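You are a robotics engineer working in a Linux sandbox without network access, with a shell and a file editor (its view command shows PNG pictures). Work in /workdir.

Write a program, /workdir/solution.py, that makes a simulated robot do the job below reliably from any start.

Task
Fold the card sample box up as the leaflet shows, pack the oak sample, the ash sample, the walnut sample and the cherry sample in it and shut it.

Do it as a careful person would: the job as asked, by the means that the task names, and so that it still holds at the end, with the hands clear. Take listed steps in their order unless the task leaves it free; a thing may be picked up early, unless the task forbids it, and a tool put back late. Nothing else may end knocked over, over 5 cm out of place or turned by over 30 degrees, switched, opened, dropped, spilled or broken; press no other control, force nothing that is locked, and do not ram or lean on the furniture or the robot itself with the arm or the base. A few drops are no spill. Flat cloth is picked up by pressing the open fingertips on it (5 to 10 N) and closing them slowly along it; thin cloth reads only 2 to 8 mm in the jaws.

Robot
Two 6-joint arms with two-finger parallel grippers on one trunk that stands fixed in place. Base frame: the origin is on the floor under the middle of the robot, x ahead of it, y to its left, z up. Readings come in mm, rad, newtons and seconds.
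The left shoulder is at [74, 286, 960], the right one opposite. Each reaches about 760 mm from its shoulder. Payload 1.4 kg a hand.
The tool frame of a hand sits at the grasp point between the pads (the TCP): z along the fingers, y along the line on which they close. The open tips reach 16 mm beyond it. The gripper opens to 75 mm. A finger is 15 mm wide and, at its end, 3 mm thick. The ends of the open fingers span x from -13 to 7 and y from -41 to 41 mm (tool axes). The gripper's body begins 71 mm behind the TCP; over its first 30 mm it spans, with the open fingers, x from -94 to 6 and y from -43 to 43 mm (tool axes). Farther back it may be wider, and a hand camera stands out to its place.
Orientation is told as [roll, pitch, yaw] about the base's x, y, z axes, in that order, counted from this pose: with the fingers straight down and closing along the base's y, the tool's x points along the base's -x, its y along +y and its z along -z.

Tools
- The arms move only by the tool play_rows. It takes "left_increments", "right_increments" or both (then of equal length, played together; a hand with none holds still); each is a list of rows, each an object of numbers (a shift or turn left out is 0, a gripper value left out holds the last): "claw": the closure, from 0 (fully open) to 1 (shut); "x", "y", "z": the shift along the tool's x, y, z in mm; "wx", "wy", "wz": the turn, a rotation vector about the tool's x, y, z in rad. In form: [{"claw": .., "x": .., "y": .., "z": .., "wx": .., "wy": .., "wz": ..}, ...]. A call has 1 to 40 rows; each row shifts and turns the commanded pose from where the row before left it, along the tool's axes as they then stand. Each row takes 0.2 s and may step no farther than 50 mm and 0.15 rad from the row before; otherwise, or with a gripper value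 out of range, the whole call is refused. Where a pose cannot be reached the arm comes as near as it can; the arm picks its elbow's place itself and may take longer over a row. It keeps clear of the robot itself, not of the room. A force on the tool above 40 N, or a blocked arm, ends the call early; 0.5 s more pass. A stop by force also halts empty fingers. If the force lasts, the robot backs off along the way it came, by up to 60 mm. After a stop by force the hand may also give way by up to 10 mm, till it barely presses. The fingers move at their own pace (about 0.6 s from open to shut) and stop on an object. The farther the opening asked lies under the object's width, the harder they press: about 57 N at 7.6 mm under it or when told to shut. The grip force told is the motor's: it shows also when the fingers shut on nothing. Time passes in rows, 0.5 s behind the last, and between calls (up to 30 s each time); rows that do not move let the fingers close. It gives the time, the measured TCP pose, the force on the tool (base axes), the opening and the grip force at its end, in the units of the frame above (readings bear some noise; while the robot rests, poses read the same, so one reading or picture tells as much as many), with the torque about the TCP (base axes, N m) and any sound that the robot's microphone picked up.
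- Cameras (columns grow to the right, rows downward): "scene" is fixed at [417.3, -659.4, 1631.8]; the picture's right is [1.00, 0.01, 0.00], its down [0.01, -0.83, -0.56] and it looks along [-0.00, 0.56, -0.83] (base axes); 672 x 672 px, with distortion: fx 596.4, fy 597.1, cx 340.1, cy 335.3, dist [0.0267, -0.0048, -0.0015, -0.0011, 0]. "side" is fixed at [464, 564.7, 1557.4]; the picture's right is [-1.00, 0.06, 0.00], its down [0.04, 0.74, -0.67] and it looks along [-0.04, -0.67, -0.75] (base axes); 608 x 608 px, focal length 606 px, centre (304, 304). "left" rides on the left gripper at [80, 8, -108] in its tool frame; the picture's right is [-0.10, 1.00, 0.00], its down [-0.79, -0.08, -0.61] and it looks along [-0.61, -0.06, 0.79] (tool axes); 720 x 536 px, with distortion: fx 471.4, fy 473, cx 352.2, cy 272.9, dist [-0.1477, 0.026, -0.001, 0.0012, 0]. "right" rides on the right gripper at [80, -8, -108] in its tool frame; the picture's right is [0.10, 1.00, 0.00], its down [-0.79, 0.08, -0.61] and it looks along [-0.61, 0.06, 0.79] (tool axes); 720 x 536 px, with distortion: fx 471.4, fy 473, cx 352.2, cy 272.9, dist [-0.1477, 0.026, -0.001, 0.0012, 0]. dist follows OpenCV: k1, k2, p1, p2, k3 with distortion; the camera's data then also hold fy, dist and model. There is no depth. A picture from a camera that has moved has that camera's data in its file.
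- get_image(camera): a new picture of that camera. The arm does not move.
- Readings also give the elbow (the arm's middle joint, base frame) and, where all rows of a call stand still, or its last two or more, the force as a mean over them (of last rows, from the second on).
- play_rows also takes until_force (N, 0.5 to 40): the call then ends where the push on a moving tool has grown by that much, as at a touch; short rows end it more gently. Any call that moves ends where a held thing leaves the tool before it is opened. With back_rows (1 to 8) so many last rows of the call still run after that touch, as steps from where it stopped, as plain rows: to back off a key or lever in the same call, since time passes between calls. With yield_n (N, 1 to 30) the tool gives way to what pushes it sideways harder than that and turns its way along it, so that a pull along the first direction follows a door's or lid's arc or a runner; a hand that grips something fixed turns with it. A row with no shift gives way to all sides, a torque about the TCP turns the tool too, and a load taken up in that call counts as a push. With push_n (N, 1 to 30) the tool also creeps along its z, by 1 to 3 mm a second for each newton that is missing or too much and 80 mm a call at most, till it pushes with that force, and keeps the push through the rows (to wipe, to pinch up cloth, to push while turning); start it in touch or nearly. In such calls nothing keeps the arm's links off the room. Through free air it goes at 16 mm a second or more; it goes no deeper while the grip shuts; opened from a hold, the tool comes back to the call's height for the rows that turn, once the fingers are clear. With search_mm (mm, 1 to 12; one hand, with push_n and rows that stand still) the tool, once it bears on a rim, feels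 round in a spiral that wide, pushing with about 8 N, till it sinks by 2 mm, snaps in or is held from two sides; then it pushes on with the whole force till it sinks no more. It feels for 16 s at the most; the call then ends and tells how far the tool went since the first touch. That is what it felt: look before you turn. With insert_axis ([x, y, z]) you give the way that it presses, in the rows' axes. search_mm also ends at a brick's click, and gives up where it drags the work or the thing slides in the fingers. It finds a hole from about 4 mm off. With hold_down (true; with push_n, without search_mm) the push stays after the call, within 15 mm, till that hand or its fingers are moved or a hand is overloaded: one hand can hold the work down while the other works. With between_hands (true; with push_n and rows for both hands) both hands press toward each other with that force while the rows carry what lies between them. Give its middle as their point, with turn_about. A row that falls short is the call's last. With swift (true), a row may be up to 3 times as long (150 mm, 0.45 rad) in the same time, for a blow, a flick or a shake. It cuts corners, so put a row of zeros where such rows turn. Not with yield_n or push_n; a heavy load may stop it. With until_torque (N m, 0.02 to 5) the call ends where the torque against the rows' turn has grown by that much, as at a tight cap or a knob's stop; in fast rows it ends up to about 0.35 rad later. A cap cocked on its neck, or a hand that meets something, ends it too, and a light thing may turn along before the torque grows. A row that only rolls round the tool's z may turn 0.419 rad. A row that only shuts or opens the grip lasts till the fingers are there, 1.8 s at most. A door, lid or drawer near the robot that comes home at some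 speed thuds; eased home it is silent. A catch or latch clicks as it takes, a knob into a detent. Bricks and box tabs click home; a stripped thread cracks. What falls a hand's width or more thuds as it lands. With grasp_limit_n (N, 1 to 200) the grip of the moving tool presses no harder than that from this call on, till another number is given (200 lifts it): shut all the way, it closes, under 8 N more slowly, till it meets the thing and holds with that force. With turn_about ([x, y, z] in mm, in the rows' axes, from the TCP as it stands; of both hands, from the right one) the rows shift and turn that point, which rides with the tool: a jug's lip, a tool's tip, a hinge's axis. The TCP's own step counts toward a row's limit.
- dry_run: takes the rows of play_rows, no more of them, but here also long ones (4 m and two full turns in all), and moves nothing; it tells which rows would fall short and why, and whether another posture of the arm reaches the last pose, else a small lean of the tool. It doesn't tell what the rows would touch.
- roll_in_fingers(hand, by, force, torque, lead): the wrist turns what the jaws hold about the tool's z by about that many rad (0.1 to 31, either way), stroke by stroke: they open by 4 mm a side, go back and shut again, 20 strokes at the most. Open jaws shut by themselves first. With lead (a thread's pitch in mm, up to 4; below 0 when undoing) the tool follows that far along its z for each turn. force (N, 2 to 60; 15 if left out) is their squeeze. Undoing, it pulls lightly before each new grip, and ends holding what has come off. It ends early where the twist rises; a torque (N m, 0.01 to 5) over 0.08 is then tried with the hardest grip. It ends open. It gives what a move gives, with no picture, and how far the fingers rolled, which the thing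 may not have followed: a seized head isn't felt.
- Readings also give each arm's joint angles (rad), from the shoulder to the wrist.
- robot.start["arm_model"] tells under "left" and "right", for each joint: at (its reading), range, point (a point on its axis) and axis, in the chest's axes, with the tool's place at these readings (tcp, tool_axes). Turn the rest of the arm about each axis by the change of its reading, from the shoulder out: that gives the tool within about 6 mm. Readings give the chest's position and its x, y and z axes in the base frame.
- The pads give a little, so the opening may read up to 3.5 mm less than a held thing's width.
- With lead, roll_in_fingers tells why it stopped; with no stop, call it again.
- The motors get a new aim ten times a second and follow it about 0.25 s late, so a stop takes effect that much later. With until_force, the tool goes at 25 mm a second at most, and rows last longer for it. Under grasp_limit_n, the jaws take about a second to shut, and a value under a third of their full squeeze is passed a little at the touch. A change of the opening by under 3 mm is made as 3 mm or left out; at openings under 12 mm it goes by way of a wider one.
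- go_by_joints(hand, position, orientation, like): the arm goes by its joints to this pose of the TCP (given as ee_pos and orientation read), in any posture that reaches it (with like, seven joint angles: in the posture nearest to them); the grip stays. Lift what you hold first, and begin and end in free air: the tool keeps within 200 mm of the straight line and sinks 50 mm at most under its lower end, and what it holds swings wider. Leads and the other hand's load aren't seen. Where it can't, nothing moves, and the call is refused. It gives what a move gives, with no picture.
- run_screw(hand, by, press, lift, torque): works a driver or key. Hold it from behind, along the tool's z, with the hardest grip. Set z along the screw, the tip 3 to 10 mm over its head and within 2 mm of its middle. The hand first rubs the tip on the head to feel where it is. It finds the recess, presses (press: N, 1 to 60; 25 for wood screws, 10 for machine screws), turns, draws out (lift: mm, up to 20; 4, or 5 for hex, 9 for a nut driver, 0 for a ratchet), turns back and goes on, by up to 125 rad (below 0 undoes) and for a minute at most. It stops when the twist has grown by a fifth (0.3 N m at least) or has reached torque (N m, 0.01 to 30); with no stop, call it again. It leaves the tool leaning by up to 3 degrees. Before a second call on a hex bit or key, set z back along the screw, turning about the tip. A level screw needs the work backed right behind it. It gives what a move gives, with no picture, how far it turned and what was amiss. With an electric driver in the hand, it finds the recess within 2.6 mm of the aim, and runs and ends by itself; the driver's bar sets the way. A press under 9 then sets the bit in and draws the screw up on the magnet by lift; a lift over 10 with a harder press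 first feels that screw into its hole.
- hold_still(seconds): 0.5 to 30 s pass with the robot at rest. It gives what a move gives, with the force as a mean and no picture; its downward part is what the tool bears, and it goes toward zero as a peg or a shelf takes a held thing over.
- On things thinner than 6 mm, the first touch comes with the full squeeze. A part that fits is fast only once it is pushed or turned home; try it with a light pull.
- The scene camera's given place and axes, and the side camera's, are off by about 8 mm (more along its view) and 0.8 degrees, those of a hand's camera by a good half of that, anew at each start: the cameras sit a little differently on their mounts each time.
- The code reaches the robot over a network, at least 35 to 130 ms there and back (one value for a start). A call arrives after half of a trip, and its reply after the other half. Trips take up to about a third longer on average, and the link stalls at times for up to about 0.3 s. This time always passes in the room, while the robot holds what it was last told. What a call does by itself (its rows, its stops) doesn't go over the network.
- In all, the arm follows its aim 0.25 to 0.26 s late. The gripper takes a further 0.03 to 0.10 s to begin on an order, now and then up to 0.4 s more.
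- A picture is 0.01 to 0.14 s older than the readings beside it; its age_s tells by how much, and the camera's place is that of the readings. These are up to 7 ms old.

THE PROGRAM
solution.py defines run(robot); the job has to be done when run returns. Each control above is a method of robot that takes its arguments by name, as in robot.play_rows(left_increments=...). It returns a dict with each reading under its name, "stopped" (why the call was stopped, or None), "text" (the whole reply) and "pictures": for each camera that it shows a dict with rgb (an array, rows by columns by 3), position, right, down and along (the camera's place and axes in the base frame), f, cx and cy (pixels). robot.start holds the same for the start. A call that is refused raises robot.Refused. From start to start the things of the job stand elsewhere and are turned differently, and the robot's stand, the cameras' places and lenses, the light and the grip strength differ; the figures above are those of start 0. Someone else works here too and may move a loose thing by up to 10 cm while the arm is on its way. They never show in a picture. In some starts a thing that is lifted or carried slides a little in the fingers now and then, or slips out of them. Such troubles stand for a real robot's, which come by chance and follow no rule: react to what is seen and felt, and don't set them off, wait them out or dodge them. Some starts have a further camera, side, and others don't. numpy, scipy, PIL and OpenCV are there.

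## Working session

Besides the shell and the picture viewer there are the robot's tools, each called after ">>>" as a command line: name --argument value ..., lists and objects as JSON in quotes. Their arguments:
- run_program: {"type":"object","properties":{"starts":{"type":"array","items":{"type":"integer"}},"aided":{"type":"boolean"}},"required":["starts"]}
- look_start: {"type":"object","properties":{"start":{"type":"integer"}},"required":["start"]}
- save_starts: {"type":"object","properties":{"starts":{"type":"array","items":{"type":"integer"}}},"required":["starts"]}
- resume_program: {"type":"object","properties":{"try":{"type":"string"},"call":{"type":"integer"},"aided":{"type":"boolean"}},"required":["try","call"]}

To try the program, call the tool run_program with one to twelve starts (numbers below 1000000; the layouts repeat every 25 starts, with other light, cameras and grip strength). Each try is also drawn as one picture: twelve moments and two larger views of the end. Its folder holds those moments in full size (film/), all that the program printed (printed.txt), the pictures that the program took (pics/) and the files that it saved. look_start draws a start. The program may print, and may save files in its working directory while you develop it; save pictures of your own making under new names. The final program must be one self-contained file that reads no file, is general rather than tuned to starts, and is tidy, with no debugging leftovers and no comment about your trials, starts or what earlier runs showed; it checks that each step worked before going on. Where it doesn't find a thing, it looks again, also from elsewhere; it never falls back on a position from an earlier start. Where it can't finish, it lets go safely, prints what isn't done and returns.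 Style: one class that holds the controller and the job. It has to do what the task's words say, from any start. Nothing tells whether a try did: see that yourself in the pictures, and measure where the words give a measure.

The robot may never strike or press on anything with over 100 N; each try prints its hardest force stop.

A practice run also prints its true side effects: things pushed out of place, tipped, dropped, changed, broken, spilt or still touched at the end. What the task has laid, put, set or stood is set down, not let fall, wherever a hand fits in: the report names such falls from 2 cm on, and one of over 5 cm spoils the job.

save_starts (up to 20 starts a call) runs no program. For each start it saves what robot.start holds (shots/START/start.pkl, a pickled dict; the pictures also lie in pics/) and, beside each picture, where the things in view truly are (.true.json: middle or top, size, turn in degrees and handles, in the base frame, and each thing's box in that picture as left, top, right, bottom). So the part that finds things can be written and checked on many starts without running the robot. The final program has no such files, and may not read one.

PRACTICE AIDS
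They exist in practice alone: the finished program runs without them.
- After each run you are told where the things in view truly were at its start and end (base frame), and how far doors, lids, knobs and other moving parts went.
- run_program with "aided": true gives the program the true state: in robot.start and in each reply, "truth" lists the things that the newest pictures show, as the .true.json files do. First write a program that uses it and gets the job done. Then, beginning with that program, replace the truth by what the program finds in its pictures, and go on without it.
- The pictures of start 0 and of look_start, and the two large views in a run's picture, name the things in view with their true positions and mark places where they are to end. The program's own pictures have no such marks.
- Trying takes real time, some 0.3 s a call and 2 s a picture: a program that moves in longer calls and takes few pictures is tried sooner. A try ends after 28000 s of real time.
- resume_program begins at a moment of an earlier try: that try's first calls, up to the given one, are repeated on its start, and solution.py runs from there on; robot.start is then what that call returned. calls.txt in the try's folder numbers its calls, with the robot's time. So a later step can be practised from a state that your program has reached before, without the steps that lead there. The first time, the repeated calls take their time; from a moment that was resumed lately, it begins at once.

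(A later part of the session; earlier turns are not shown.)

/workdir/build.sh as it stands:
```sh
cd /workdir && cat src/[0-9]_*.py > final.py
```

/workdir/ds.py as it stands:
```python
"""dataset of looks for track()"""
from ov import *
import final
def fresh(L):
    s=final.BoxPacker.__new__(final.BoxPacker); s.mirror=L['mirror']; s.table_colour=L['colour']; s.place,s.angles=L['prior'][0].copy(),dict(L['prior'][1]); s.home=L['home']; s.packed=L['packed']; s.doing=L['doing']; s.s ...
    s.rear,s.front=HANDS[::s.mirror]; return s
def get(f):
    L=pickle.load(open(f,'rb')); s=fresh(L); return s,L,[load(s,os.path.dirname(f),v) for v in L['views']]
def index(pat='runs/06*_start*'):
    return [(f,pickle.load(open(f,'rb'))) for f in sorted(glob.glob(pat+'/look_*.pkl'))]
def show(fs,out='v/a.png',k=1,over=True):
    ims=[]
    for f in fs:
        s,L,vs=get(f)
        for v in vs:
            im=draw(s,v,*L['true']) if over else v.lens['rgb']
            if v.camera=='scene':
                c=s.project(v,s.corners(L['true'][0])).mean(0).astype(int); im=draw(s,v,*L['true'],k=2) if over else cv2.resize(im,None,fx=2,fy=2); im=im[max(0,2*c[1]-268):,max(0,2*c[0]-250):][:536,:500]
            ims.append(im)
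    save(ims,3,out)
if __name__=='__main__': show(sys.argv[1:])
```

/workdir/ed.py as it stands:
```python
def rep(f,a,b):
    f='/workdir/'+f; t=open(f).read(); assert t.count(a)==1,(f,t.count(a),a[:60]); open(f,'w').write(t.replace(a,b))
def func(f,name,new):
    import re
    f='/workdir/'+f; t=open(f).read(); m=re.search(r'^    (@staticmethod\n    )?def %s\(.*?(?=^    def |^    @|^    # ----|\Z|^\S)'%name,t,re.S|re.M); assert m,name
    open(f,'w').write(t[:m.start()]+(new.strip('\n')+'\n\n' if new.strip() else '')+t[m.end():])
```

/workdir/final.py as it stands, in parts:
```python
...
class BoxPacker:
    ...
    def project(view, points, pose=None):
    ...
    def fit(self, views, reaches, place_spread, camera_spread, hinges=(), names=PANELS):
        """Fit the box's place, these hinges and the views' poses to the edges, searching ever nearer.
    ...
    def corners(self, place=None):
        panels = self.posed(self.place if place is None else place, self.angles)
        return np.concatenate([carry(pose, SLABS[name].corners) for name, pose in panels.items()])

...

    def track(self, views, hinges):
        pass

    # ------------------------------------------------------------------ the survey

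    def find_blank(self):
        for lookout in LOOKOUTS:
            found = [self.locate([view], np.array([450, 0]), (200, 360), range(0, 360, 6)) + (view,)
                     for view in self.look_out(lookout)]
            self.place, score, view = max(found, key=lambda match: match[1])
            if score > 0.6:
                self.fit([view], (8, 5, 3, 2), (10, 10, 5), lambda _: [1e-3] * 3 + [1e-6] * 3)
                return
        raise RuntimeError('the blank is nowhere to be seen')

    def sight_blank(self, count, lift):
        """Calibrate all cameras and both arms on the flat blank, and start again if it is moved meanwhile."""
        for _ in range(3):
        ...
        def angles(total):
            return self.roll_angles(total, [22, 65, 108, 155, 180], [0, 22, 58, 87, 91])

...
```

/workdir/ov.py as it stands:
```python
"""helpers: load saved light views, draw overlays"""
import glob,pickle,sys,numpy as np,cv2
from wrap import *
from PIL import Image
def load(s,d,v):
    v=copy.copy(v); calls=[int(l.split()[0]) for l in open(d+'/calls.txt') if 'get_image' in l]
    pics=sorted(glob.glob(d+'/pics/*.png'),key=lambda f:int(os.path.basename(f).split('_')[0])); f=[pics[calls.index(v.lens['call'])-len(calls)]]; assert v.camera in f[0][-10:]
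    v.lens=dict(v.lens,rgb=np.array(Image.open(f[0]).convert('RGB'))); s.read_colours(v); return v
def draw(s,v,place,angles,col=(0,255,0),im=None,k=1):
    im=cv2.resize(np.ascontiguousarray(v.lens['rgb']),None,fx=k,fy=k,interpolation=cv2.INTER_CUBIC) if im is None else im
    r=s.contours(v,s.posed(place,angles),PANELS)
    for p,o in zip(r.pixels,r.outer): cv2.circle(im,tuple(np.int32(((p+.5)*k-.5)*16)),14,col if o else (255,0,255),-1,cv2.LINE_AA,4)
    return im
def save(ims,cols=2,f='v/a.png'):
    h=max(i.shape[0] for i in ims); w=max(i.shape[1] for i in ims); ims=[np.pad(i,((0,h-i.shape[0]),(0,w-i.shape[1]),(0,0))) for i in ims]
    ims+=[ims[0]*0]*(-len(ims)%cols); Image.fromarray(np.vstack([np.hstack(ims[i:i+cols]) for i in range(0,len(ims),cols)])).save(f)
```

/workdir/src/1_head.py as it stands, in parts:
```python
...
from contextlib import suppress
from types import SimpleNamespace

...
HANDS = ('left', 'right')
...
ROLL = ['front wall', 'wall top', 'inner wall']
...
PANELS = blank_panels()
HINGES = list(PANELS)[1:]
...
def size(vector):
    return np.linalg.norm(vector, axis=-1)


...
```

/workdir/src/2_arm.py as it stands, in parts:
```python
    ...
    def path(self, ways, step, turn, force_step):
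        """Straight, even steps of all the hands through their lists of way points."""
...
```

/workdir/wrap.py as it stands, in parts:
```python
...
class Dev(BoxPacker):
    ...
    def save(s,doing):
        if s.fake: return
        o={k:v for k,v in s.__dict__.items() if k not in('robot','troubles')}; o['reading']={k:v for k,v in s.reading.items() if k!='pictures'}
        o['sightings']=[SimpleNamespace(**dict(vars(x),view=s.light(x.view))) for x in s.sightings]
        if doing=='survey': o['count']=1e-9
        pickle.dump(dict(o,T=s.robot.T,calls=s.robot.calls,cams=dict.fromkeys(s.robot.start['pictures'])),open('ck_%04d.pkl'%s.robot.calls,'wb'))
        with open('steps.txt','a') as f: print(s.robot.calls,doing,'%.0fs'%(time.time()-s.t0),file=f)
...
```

```bash
cd /workdir; grep -h JUMP runs/0[56]*_start*/log.txt /dev/null | head; grep JUMP runs/06*_start*/log.txt | cut -c6-130; python3 - <<'EOF'
from ds import *
for f,L in index():
    if size(L['true'][0][:2]-L['home'][:2])>200: continue
    d=L['true'][0]-L['prior'][0]
    if size(d[:2])>12 and L['act']!='slide': print(f[5:],L['act'],d)
EOF
grep -il "someone\|moved by" runs/*/*.txt | head; ls runs/061_start3 | grep -v "look_\|ck_" | tr '\n' ' '
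```

```text
   JUMP cherry sample [437,-104,751] [439,-124,751] call 1241 shut
   JUMP box [405,-143,749] [405,-136,772] call 1267 shut
   JUMP oak sample [443,-170,762] [442,-126,779] call 1267 shut
   JUMP ash sample [364,-167,761] [363,-128,779] call 1267 shut
   JUMP walnut sample [362,-123,757] [364,-87,761] call 1267 shut
   JUMP cherry sample [440,-121,757] [439,-86,761] call 1267 shut
   JUMP box [405,-136,772] [401,-139,741] call 1268 shut
   JUMP oak sample [442,-126,779] [439,-134,751] call 1268 shut
   JUMP ash sample [363,-128,779] [361,-135,751] call 1268 shut
   JUMP box [383,-120,741] [365,-97,742] call 530 right_side
060_start5/log.txt:   JUMP cherry sample [437,-104,751] [439,-124,751] call 1241 shut
060_start5/log.txt:   JUMP box [405,-143,749] [405,-136,772] call 1267 shut
060_start5/log.txt:   JUMP oak sample [443,-170,762] [442,-126,779] call 1267 shut
060_start5/log.txt:   JUMP ash sample [364,-167,761] [363,-128,779] call 1267 shut
060_start5/log.txt:   JUMP walnut sample [362,-123,757] [364,-87,761] call 1267 shut
060_start5/log.txt:   JUMP cherry sample [440,-121,757] [439,-86,761] call 1267 shut
060_start5/log.txt:   JUMP box [405,-136,772] [401,-139,741] call 1268 shut
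060_start5/log.txt:   JUMP oak sample [442,-126,779] [439,-134,751] call 1268 shut
060_start5/log.txt:   JUMP ash sample [363,-128,779] [361,-135,751] call 1268 shut
061_start19/log.txt:   JUMP box [383,-120,741] [365,-97,742] call 530 right_side
061_start23/log.txt:   JUMP box [403,-111,742] [399,-111,768] call 891 pinch
061_start23/log.txt:   JUMP box [399,-111,768] [221,-378,2] call 892 pinch
061_start8/log.txt:   JUMP box [398,114,755] [260,256,2] call 814 pinch
060_start19/look_16.pkl fold_ear [-24.5   7.2  -9.3]
060_start19/look_18.pkl fold_ear [-24.7  12.8  -8.9]
060_start19/look_20.pkl fold_ear [-25.6  13.6  -9.9]
060_start19/look_22.pkl fold_ear [-24.7  13.8  -9.3]
060_start5/look_34.pkl shut [  6.6 -21.9  -1.8]
060_start5/look_35.pkl shut [ 11.  -18.7   0. ]
061_start19/look_15.pkl right_side [-18.1  22.4   0.5]
061_start19/look_30.pkl raise_back [-11. -14.   0.]
061_start8/look_18.pkl lock_front [ -4. -13.  -2.]
061_start8/look_22.pkl pinch [-139.3  141.7  158. ]
calls.txt film film.png final_used.py log.txt pics printed.txt sightings.pkl solution.py steps.txt trace.txt 
```

```bash
cd /workdir; echo 'cd /workdir && cat $(ls src/*.py | LC_ALL=C sort) > final.py' > build.sh; sh build.sh; time python3 tk.py pinch,fold_side,fold_ear,right_side,fold_wing,fold_flap 3 2>&1 | tail -60
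```

```text
fold_ear 16 rms [0.2 1.  0.2] share 0.87..0.94 t 0.7 flap-0.2~0.3 fs+0.7~0.2 ffe-0.2~0.3 fbe-1.5~0.9 Fw-0.6~0.1 ns+0.5~0.6 nfe-0.4~0.5 nbe-0.3~1.0 Nw-1.3~0.5 roll-0.5~0.7
fold_flap 2 rms [0.7 0.2 0.5] share 0.86..0.89 t 0.7 fw-10.5~0.3 flap-0.5~0.2 fs-0.1~0.4 ffe-3.9~2.1 fbe-0.6~0.7 Fw+0.1~0.2 ns-0.0~0.3 nfe-3.0~1.6 nbe-2.7~2.2 Nw+0.9~0.7 roll-2.4~1.7
    060:5/24 [ 1.  -0.2  0.3] 0.89 ['flap'] fw-11(89)
    061:12/25 [-0.4 -0.  -0.6] 0.86 ['flap'] fw-10(89) ffe-6(90)
fold_side 9 rms [0.3 0.6 0.2] share 0.87..0.95 t 0.6 flap-0.3~0.3 fs+0.2~0.1 ffe-0.1~0.2 fbe-0.2~0.3 Fw-0.5~0.1 ns-0.8~15.2 nfe+16.1~17.8 nbe+17.9~18.3 Nw-0.7~0.3 roll-0.2~0.5
    060:12/11 [-0.3  0.7 -0. ] 0.90 ['ns'] ns-48(86) nfe+33(-34) nbe+35(-34)
    060:19/13 [-0.4  0.4  0.1] 0.88 ['ns'] nfe+37(-32) nbe+38(-32)
fold_wing 7 rms [0.6 1.5 0.3] share 0.84..0.92 t 0.7 fw-10.7~4.1 flap-0.0~0.3 fs+0.1~0.5 ffe-1.8~2.6 fbe-1.3~0.8 Fw+0.4~0.3 ns+0.1~1.3 nfe-0.1~1.7 nbe+0.9~2.3 Nw+0.8~1.4 roll-2.0~7.0
    060:1/27 [ 0.7  1.7 -0.4] 0.87 ['Nw'] fw-11(89)
    060:1/30 [ 0.8  1.7 -0.2] 0.86 ['Nw'] fw-11(89)
    060:5/21 [0.6 2.3 0.3] 0.92 ['Fw'] fw-11(89) roll-5(268)
    060:8/22 [-0.7 -0.4  0.1] 0.84 ['Nw'] roll-21(268)
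    061:12/22 [ 0.   0.8 -0.6] 0.86 ['Nw'] fw-11(89) ffe-7(90)
    061:19/21 [-0.5 -0.1 -0.3] 0.87 ['Fw'] ffe-6(90)
    061:3/34 [-0.5  1.8 -0.2] 0.86 ['Nw'] fw-11(89)
pinch 30 rms [0.4 0.8 0.2] share 0.84..0.95 t 0.6 fw-3.4~4.4 flap-0.6~0.8 fs+0.2~0.4 ffe-0.9~2.3 fbe-1.2~1.2 Fw-0.4~0.3 ns-0.0~0.9 nfe-0.4~1.2 nbe-0.4~1.5 Nw-0.8~0.9 roll-0.6~6.1
    061:12/18 [-0.  -0.2 -0.4] 0.88 ['Fw'] fw-11(89) ffe-6(90)
    061:19/24 [-0.7 -0.9 -0.7] 0.87 ['flap'] ffe-7(90)
    061:23/22 [-1.1  1.1 -0.2] 0.89 ['Fw'] roll-19(268)
    061:3/22 [-0.3  0.5  0.3] 0.89 ['Fw'] fw-11(89)
    061:8/19 [-0.1  0.   0.3] 0.84 ['Fw'] roll-21(268)
right_side 6 rms [0.1 0.8 0.2] share 0.84..0.93 t 0.9 flap+0.1~0.6 fs+0.8~0.1 ffe-0.6~0.3 fbe-1.1~1.1 Fw-0.4~0.1 ns+0.7~0.4 nfe+0.4~0.8 nbe-0.2~1.3 Nw-1.1~0.1 roll-0.8~0.3
real	0m25.569s
user	0m50.339s
sys	0m0.222s
```

```bash
cd /workdir; python3 ds.py runs/061_start3/look_19.pkl runs/061_start3/look_46.pkl; python3 tk.py raise_front,lock_front,break_back,raise_back,shut 1 2>&1 | tail -60
```

```text
break_back 5 rms [0.9 0.9 0.3] share 0.74..0.86 t 2.9 fw-10.3~5.3 bw-1.0~0.3 flap-0.3~2.2 fs+0.1~0.5 ffe-2.1~2.8 fbe-1.3~2.1 Fw-0.1~0.4 ns+0.4~1.3 nfe-0.2~1.9 nbe-1.1~2.4 Nw+0.7~1.0 roll-0.8~1.3
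    060:5/25 [ 0.9  0.2 -0.5] 0.86 ['bw'] fw-11(89) nbe-5(86)
    061:12/26 [-0.5 -0.  -0.3] 0.84 ['bw'] fw-10(89) ffe-5(90)
    061:19/26 [-1.  -1.2  0.1] 0.84 ['bw'] ffe-7(90) fbe-6(82)
    061:3/37 [ 0.   0.2 -0.3] 0.84 ['bw'] fw-11(89)
lock_front 12 rms [0.7 0.7 0.4] share 0.79..0.94 t 1.7 fw+2.4~4.1 flap-0.7~0.3 fs+0.2~0.4 ffe-5.4~4.4 fbe-0.3~0.9 Fw-0.4~0.2 ns+0.8~0.9 nfe-2.3~3.1 nbe-0.2~1.4 Nw-1.2~0.5 roll-71.8~52.7
    060:1/24 [-0.2  0.3  0.6] 0.80 ['fw', 'wt', 'iw'] fw+12(89) roll-111(268)
    060:5/20 [-0.5  1.8 -0.6] 0.83 ['fw', 'wt', 'iw'] fw+8(89) ffe-7(90) nfe-6(90) roll-118(269)
    060:8/20 [-0.6 -0.2  0.3] 0.80 ['fw', 'wt', 'iw'] fw+5(89) ffe-7(90) roll-84(269)
    061:12/17 [-0.8 -0.1 -0.1] 0.85 ['fw', 'wt', 'iw'] ffe-8(90) nfe-6(90)
    061:19/19 [-0.5  0.5 -0.4] 0.86 ['fw', 'wt', 'iw'] nfe-7(90) roll-98(269)
    061:23/19 [-1.5  0.8  0.4] 0.84 ['fw', 'wt', 'iw'] fw+5(89) ffe-7(90) roll-111(268)
    061:3/19 [0.  0.8 0.2] 0.80 ['fw', 'wt', 'iw'] ffe-6(90) roll-60(268)
    061:8/18 [-0.2  0.  -0.2] 0.79 ['fw', 'wt', 'iw'] ffe-6(90) roll-126(268)
raise_back 8 rms [1.  0.6 0.3] share 0.79..0.90 t 3.1 fw-5.3~5.3 bw-1.1~0.3 lid+1.4~0.3 flap-1.7~0.8 fs-0.6~0.7 ffe-5.6~2.9 fbe-1.8~1.7 Fw-0.5~0.5 ns+2.0~1.0 nfe+0.1~1.2 nbe-0.4~2.0 Nw+1.4~1.4 roll-0.6~2.0
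    060:5/26 [ 1.4  0.5 -0.5] 0.90 ['bw'] fw-11(89) nbe-5(86)
    060:8/25 [-1.1  0.4  0.2] 0.79 ['bw'] fw-11(89)
    061:12/27 [-0.4 -0.2 -0.5] 0.86 ['bw'] fw-10(89) ffe-7(90)
    061:19/27 [-1.  -0.6  0. ] 0.85 ['bw'] ffe-6(90)
    061:19/28 [-1.2  0.1  0. ] 0.86 ['bw'] ffe-5(90)
    061:19/29 [-1.1 -1.   0. ] 0.85 ['bw'] ffe-6(90)
    061:19/30 [-0.9 -0.1 -0.6] 0.84 ['bw'] ffe-6(90)
    061:3/38 [-0.1  0.8 -0.3] 0.81 ['bw'] fw-11(89)
raise_front 16 rms [0.7 1.1 0.4] share 0.63..0.92 t 1.8 fw+2.9~24.2 flap-0.0~0.3 fs+0.2~0.4 ffe-0.7~1.9 fbe-1.1~0.8 Fw-0.0~0.2 ns+0.4~3.3 nfe-0.6~1.9 nbe-0.5~1.9 Nw-0.5~0.1 roll-1.1~75.7
    060:1/23 [-0.1  1.1 -0.3] 0.82 ['fw', 'wt', 'iw'] roll-8(115)
    060:5/19 [-0.1  2.2 -0.2] 0.78 ['fw', 'wt', 'iw'] fw+69(51) roll+194(114)
    060:8/19 [-0.3 -0.5  0.2] 0.80 ['fw', 'wt', 'iw'] roll-10(114)
    061:1/16 [2.1 1.  0.3] 0.63 ['fw', 'wt', 'iw'] fw+63(61) ffe-6(90) ns+14(66) nfe-7(90) roll+196(100)
    061:1/17 [0.2 1.9 0.2] 0.78 ['fw', 'wt', 'iw'] fw+62(61) roll+145(100)
    061:19/18 [-0.1 -0.1 -0.6] 0.77 ['fw', 'wt', 'iw'] fw+25(49) roll-12(113)
    061:23/17 [-0.   0.7  0.5] 0.88 ['fw', 'wt', 'iw'] fw+21(54)
    061:8/16 [-1.2 -0.1  0.4] 0.82 ['fw', 'wt', 'iw'] fw+14(53)
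    061:8/17 [ 0.4 -0.2  0.2] 0.76 ['fw', 'wt', 'iw'] fw+15(53) roll+136(120)
shut 10 rms [0.7 2.  0.3] share 0.52..0.88 t 4.2 fw+0.1~4.5 bw-3.9~18.6 lid+2.8~22.1 flap-1.1~17.4 fs+1.2~0.6 ffe-0.0~0.7 fbe-0.7~3.1 Fw+0.9~2.0 ns+0.3~1.3 nfe-0.0~0.9 nbe+0.1~3.8 Nw+0.2~0.4 roll+1.8~5.3
    060:5/33 [0.3 0.3 0.4] 0.57 ['bw', 'lid'] bw+27(52) lid-42(52) flap+39(24) fbe-6(87)
    060:5/34 [ 1.1  0.4 -0.1] 0.88 ['bw', 'lid'] fw-11(89) bw-8(56)
    060:5/35 [0.8 0.4 0.1] 0.86 ['bw', 'lid'] bw-8(57)
    060:5/36 [1.2 0.5 0.4] 0.84 ['bw', 'lid'] bw-13(62)
    060:8/32 [-0.   1.6 -0.5] 0.64 ['bw', 'lid'] bw+19(49) lid-29(35) flap-6(54)
    060:8/33 [ 0.2  4.  -0.3] 0.83 ['bw', 'lid'] bw-5(48) lid+5(35) roll+11(268)
    060:8/34 [ 0.3  3.7 -0.2] 0.79 ['bw', 'lid'] bw-5(48) roll+10(269)
    061:12/33 [-0.4  0.7 -0.3] 0.52 ['bw', 'lid'] bw+36(88) lid+5(95) flap-28(85) fbe-7(89) Fw+6(92) nbe-7(89)
    061:3/46 [ 1.1  1.6 -0.1] 0.55 ['bw', 'lid'] fw-7(89) bw+36(88) lid-56(95) flap-28(85) nbe-11(90) roll-7(269)
```

View /workdir/v/a.png

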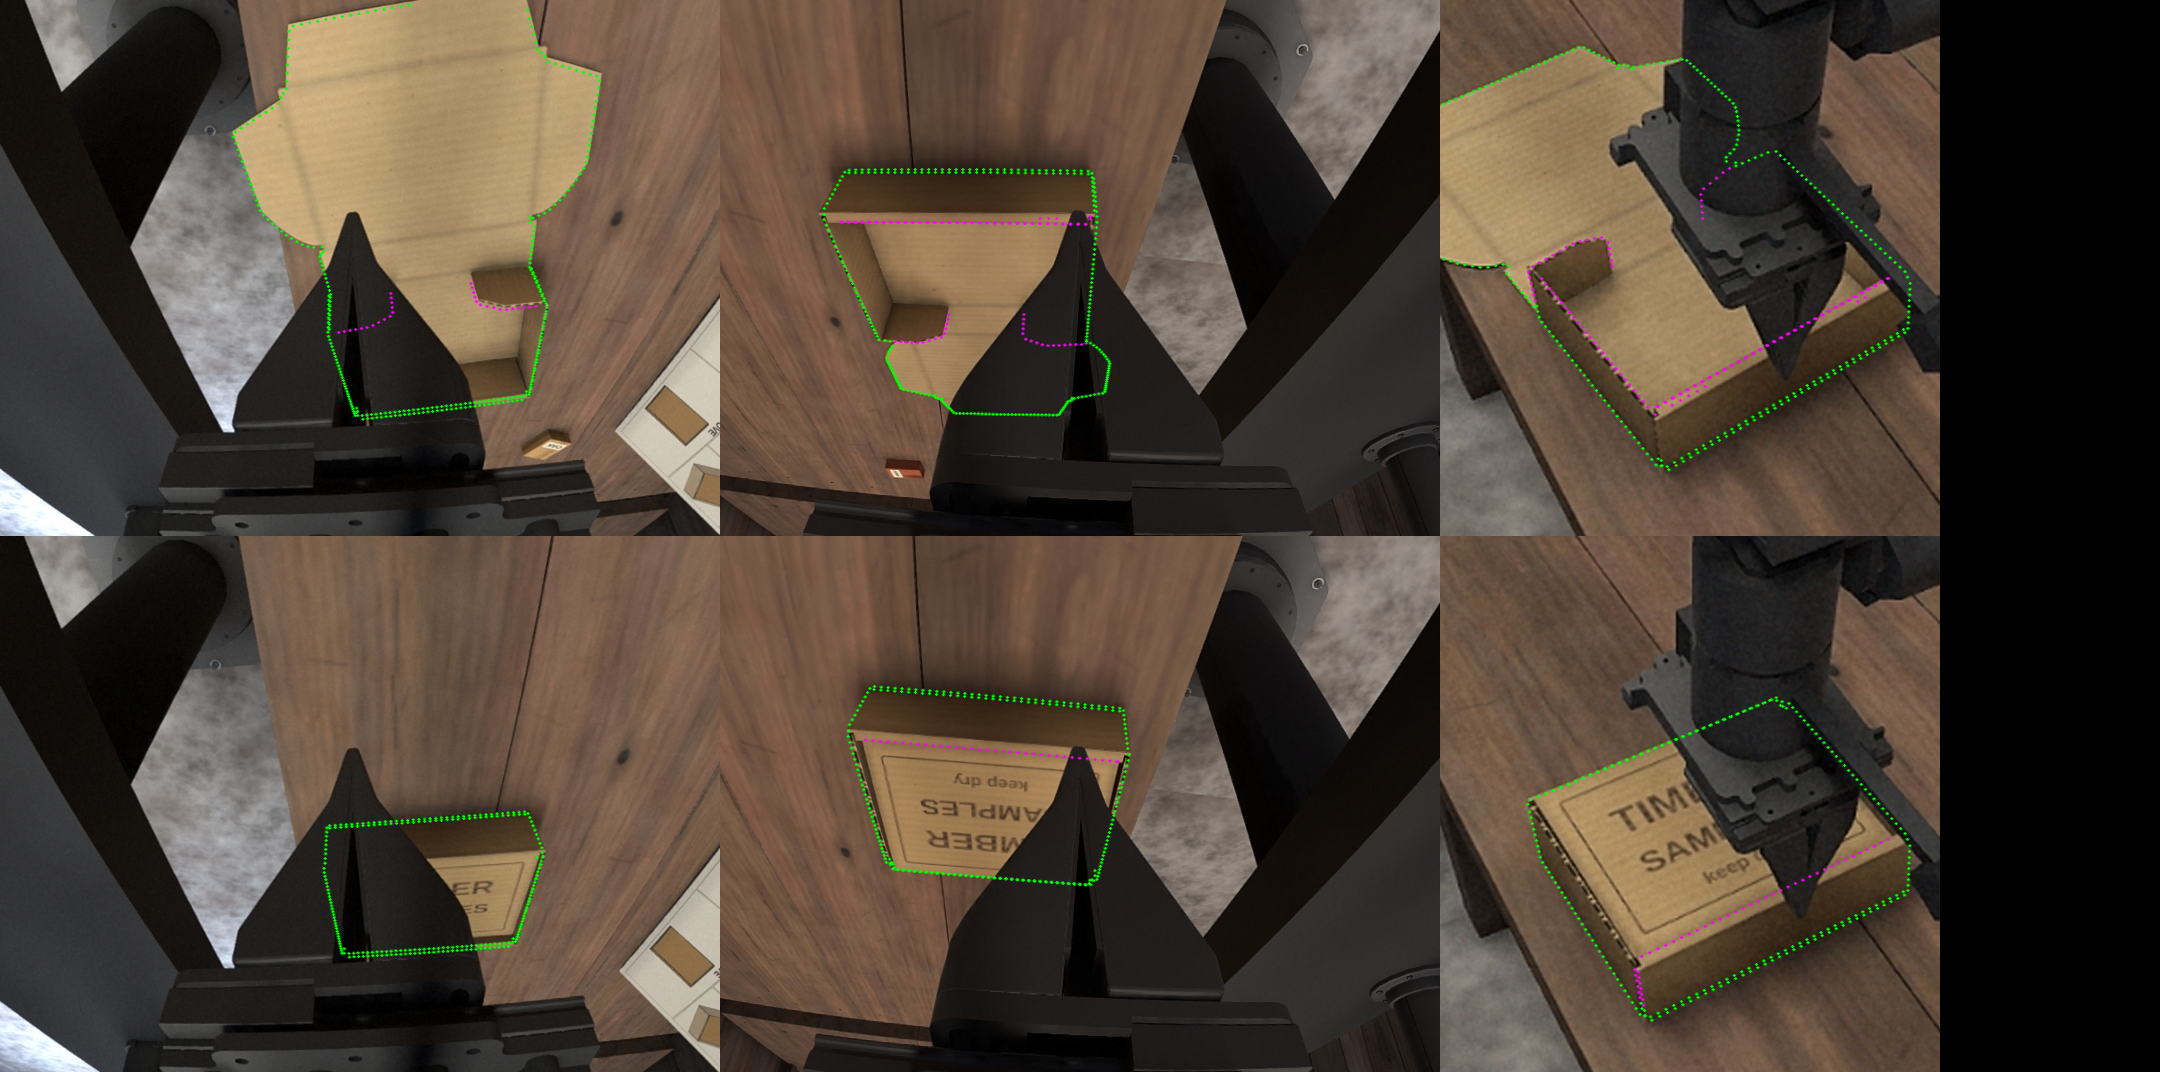

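```bash
cd /workdir; for d in runs/06*_start*; do echo "$d: $(grep -E "SOUND|lock_front>|raise_front>" $d/log.txt | sed -E 's/ +SOUND ([0-9]+) .*(click|thud).*/\1\2/; s/\[[^]]*\]//' | cut -c1-70 | tr '\n' ';')"; done | cut -c6-420; grep -h SOUND runs/061_start3/log.txt | head -5; python3 - <<'EOF'
import pickle
o=pickle.load(open(sorted(__import__('glob').glob('/workdir/runs/061_start3/ck_*.pkl'))[-1],'rb'))
print(o['T'].keys()); print(o['T']['']); print(o['T']['inner wall'])
EOF
```

```text
060_start1: 777 raise_front>  fw=48 wt=9 iw=58;   SOUND heard: click, click;836 lock_front>  fw=89 wt=90 iw=89 fs=89;
060_start12: 676 raise_front>  fw=52 wt=45 iw=18;735 lock_front>  wt=52 iw=46;796 lock_front>  ;859 lock_front>  ;927 lock_front>  wt=47 iw=63;
060_start19: 
060_start2: 
060_start5: 689 raise_front>  fw=51 iw=62;   SOUND heard: click, click;748 lock_front>  fw=89 wt=90 iw=89 fs=89 ns=89 nfe=90;
060_start8: 695 raise_front>  fw=49 iw=64;   SOUND heard: click, click;754 lock_front>  fw=89 wt=90 iw=90 fs=89 nfe=90;
061_start1: 651 raise_front>  fw=61 wt=21 fs=65 ffe=90 ns=66 nfe=90;688 raise_front>  fs=73 ns=72;725 raise_front>  ;762 raise_front>  fs=78 ns=78;
061_start12: 579 raise_front>  fw=55 wt=21 iw=20 fs=77 ns=76;618 raise_front>  iw=46 fs=82 ns=81;659click;670 lock_front>  fw=89 wt=90 iw=89 fs=89 ffe=90 ns=89 nfe=90;
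061_start19: 636 raise_front>  fw=49 wt=4 iw=59;681click;692 lock_front>  fw=89 wt=86 iw=93 fs=89 ns=89 nfe=90;
061_start23: 677 raise_front>  fw=54 wt=22 iw=23;714 raise_front>  iw=39;755click;766 lock_front>  fw=89 wt=88 iw=91 fs=89 ffe=90 ns=89 nfe=90;892thud;
061_start3: 664 raise_front>  fw=52 wt=24 iw=40;704click;715 lock_front>  fw=89 wt=90 iw=89 fs=89 ns=89;
061_start8: 620 raise_front>  fw=53 wt=27 iw=18 ns=83;657 raise_front>  iw=40;713click;724 lock_front>  fw=89 wt=86 iw=93 fs=89 ffe=90 ns=89 nfe=90;814thud;
   SOUND 704 heard: click, click ['heard']
dict_keys(['', 'oak sample', 'inside', 'ash sample', 'walnut sample', 'cherry sample', 'left side', 'left front ear', 'lid', 'left lid wing', 'front wall', 'left back ear', 'lid flap', 'wall top', 'back wall', 'inner wall', 'right side', 'right front ear', 'right lid wing', 'sample box leaflet', 'right back ear'])
{'name': 'card sample box', 'centre': [389.0, -109.0, 741.0], 'size': [183.0, 153.0, 3.0], 'yaw': 3.0, 'tilt': 0, 'foot_top_z': [740.0, 743.0]}
{'name': 'card sample box inner wall', 'centre': [392.0, -179.0, 766.0], 'handles': [[392.0, -179.0, 750.0]], 'moves': 'turns', 'axis': [-1.0, -0.04, 0.0], 'pivot': [392.0, -180.0, 790.0], 'now': 89.5, 'shut_open': [90.0, 0.0]}
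```

```bash
cd /workdir; cat > /tmp/e.py <<'EOF'
import sys; sys.path.insert(0,'/workdir')
from ed import *
func('src/3b_track.py','scan','''
    def scan(self, views, ranges):
        """Try all these angles of these hinges, and keep the ones that look most like the views."""
        names, guesses = riding_on(ranges), [dict(zip(ranges, angles)) for angles in product(*ranges.values())]
        if 'front wall' in ranges and 'inner wall' in ranges:
            guesses = [{**guess, 'wall top': guess['inner wall'] ** 2 / 90} for guess in guesses]
        self.angles.update(max(guesses, key=lambda guess: self.likeness(views, {**self.angles, **guess}, names)))
''')
func('src/3b_track.py','track','''
    def track(self, views, hinges):
        """Fit the model to new views, after work on these hinges; tell the share of its outline that they bear out."""
        def camera_spread(view):
            return [1.5] * 3 + [0.003] * 3 if view.camera in HANDS else [0.5] * 3 + [0.001] * 3

        swung = [name for name in riding_on(hinges) if name not in self.locked]
        self.fit(views, (24, 16, 10, 6, 4, 3), (15, 15, 4), camera_spread, (), set(PANELS) - set(swung))
        chief = [name for name in hinges if name != 'wall top']
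        if chief:
            self.scan(views, {name: range(0, 100, 5) if chief[1:] else range(0, 126, 3) for name in chief})
        for name in 2 * swung:
            step = 1 if name in ('back wall', 'lid') else 3
            self.scan(views, {name: self.angles[name] + step * np.arange(-12, 13)})
        loose = [name for name in HINGES if name not in self.locked and (name in swung or abs(self.angles[name]) > 2)]
        return self.fit(views, (12, 8, 5, 3, 2), (3, 3, 1), camera_spread, loose)[0]
''')
rep('src/1_head.py','from types import','from itertools import product\nfrom types import')
rep('ds.py',"s.samples={}","s.samples={}; s.locked={*ROLL,'far side','near side','far front ear','near front ear'} if sum(s.angles[n] for n in ROLL)>255 else set()")
rep('tk.py',"r=s.track(vs,L['hinges'])","H={'break_back':['back wall','lid'],'raise_back':['back wall','lid']}.get(L['act'],L['hinges']); r=s.track(vs,H)")
EOF
python3 /tmp/e.py; sh build.sh; time python3 tk.py raise_front,lock_front,break_back,raise_back,shut,fold_side 1 2>&1 | tail -60
```

```text
break_back 5 rms [0.6 0.9 0.3] share 0.73..0.84 t 6.9 bw-1.9~0.4 flap-2.7~0.4 fs+0.1~0.1 ffe+0.0~0.1 fbe-1.3~1.7 Fw-0.2~0.2 ns+0.1~0.1 nfe+0.0~0.1 nbe-1.2~1.7 Nw+0.4~1.7 roll+0.0~0.0
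fold_side 24 rms [0.3 0.8 0.2] share 0.82..0.95 t 1.5 flap-0.4~0.3 fs+0.4~0.2 ffe+0.1~0.3 fbe-0.2~0.2 Fw-0.5~0.3 ns-0.6~20.7 nfe-0.4~18.8 nbe-0.1~1.1 Nw-1.1~0.4 roll-0.6~0.7
    060:8/12 [-0.5 -0.5 -0.2] 0.82 ['ns'] ns-104(87) nfe+65(-32)
lock_front 12 rms [0.5 1.2 0.4] share 0.79..0.93 t 5.1 fw-6.0~5.4 flap-0.6~0.5 fs+0.3~0.4 ffe-3.4~4.3 fbe-0.2~0.9 Fw-0.4~0.2 ns+0.6~0.7 nfe-2.8~2.9 nbe-0.3~1.8 Nw-0.9~0.6 roll-1.1~17.7
    060:1/24 [0.2 1.6 0.6] 0.87 ['fw', 'wt', 'iw'] fw-11(89) ffe-6(90)
    060:12/20 [-0.6  0.9 -0.5] 0.93 ['fw', 'wt', 'iw'] ffe+5(88) roll+8(150)
    060:5/20 [ 0.   2.6 -0.5] 0.88 ['fw', 'wt', 'iw'] fw-11(89) nfe-7(90)
    060:8/20 [-0.8 -0.7  0.3] 0.82 ['fw', 'wt', 'iw'] fw-11(89) nfe-6(90)
    061:12/17 [-0.8  0.4 -0.1] 0.88 ['fw', 'wt', 'iw'] fw-11(89) ffe-6(90) nfe-6(90)
    061:19/19 [-0.5  0.1 -0.5] 0.88 ['fw', 'wt', 'iw'] ffe-5(90) nfe-5(90) roll+6(269)
    061:23/19 [-0.9  0.5  0.6] 0.88 ['fw', 'wt', 'iw'] ffe-7(90) nfe-5(90) roll-62(268)
    061:3/19 [-0.1  2.   0.1] 0.89 ['fw', 'wt', 'iw'] fw-11(89) ffe-7(90)
    061:8/18 [-0.4  0.1 -0.2] 0.79 ['fw', 'wt', 'iw'] fw-11(89) ffe-6(90) nfe-5(90)
raise_back 8 rms [0.6 0.6 0.3] share 0.75..0.86 t 7.0 bw-1.2~0.9 lid+1.0~0.5 flap-1.9~0.6 fs+0.0~0.0 ffe+0.0~0.0 fbe-1.6~1.5 Fw-0.2~0.3 ns+0.0~0.0 nfe+0.0~0.1 nbe-0.4~1.8 Nw+1.1~1.4 roll+0.0~0.1
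    060:8/25 [-0.5  0.7  0.1] 0.75 ['bw'] fbe-5(87)
raise_front 16 rms [0.7 1.  0.4] share 0.60..0.94 t 5.1 fw+0.7~26.2 flap-0.0~0.3 fs+0.2~0.4 ffe-0.2~1.9 fbe-1.0~0.8 Fw-0.2~0.3 ns+0.3~3.4 nfe-0.4~2.1 nbe-0.4~1.8 Nw-0.5~0.1 roll-0.1~62.6
    061:1/16 [2.  0.6 0.3] 0.60 ['fw', 'wt', 'iw'] fw+81(61) ffe-6(90) ns+14(66) nfe-8(90) roll+133(100)
    061:1/17 [0.2 0.7 0.2] 0.73 ['fw', 'wt', 'iw'] fw+79(61) roll+231(100)
shut 10 rms [0.6 0.9 0.3] share 0.69..0.84 t 6.8 bw-1.1~4.1 lid+1.3~1.4 flap+3.0~14.9 fs+0.0~0.7 fbe-0.2~1.9 Fw-0.2~10.5 ns+0.0~0.7 nbe-0.1~2.3 Nw+0.7~15.0 roll+0.0~0.1
    060:5/33 [1.  0.5 0.3] 0.78 ['bw', 'lid'] flap+7(24) Nw-29(97)
    060:5/34 [ 0.4  0.3 -0.2] 0.77 ['bw', 'lid'] bw-8(56) Fw-5(95)
    060:5/35 [0.5 0.8 0. ] 0.84 ['bw', 'lid'] bw-7(57)
    060:5/36 [1.  0.6 0.3] 0.79 ['bw', 'lid'] bw-13(62) flap+30(20)
    060:8/32 [ 0.1 -1.1 -0.4] 0.71 ['bw', 'lid'] Nw+22(94)
    060:8/33 [ 0.1 -0.8 -0.3] 0.69 ['bw', 'lid'] Nw+16(94)
    060:8/34 [ 0.6  1.  -0.4] 0.78 ['bw', 'lid'] Nw+15(94)
    060:8/35 [ 0.3 -1.6 -0.3] 0.69 ['bw', 'lid'] flap+14(54) Nw+15(94)
    061:12/33 [-0.4  0.4 -0.3] 0.79 ['bw', 'lid'] flap-16(85) Fw-10(92) nbe-7(89) Nw-12(92)
    061:3/46 [0.8 1.5 0.1] 0.77 ['bw', 'lid'] flap-28(85) Fw-34(89) Nw-12(93)
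real	2m54.403s
user	5m43.921s
sys	0m0.447s
```

```bash
cd /workdir; cat > tv.py <<'EOF'
from ds import *
ims=[]
for a in sys.argv[1:]:
    r,rest=a.split(':'); st,n=rest.split('/'); s,L,vs=get(f'runs/{r}_start{st}/look_{n}.pkl')
    H={'break_back':['back wall','lid'],'raise_back':['back wall','lid']}.get(L['act'],L['hinges']); s.track(vs,H); N=riding_on(H)
    print(a,'est',{SHORT[n]:round(x) for n,x in s.angles.items() if abs(x)>2},'true',{SHORT[n]:round(x) for n,x in L['true'][1].items() if abs(x)>2})
    print('  like est',[round(s.likeness([v],s.angles,N)) for v in vs],'true',[round(s.likeness([v],L['true'][1],N)) for v in vs])
    for v in vs:
        k=2 if v.camera=='scene' else 1; im=draw(s,v,s.place,s.angles,k=k); c=(k*s.project(v,s.corners()[:60]).mean(0)).astype(int)
        ims.append(im[max(0,c[1]-230):,max(0,c[0]-250):][:460,:500])
save(ims,3)
EOF
python3 tv.py 060:8/12 061:1/17 061:23/19
```

```text
060:8/12 est {'iw': 24, 'flap': 14, 'fs': 83, 'ffe': -6, 'fbe': -7, 'Fw': 18, 'ns': -17, 'nfe': 32, 'nbe': -35, 'Nw': 23} true {'iw': 24, 'flap': 15, 'fs': 83, 'ffe': -6, 'fbe': -7, 'Fw': 19, 'ns': 87, 'nfe': -32, 'nbe': -32, 'Nw': 24}
  like est [1233, 2423, 1934] true [1222, 2423, 1964]
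061:1/17 est {'fw': 140, 'wt': 81, 'iw': 109, 'fs': 73, 'ffe': 88, 'fbe': 79, 'ns': 73, 'nfe': 91, 'nbe': 94} true {'fw': 61, 'wt': 21, 'iw': 18, 'fs': 73, 'ffe': 90, 'fbe': 80, 'ns': 72, 'nfe': 90, 'nbe': 91}
  like est [2290, 600, 588] true [2282, 596, 607]
061:23/19 est {'fw': 88, 'wt': 55, 'iw': 63, 'fs': 89, 'ffe': 83, 'fbe': 83, 'ns': 90, 'nfe': 84, 'nbe': 76} true {'fw': 89, 'wt': 88, 'iw': 91, 'fs': 89, 'ffe': 90, 'fbe': 83, 'ns': 89, 'nfe': 90, 'nbe': 79}
  like est [2264, 652, 1755] true [2252, 659, 1773]
```

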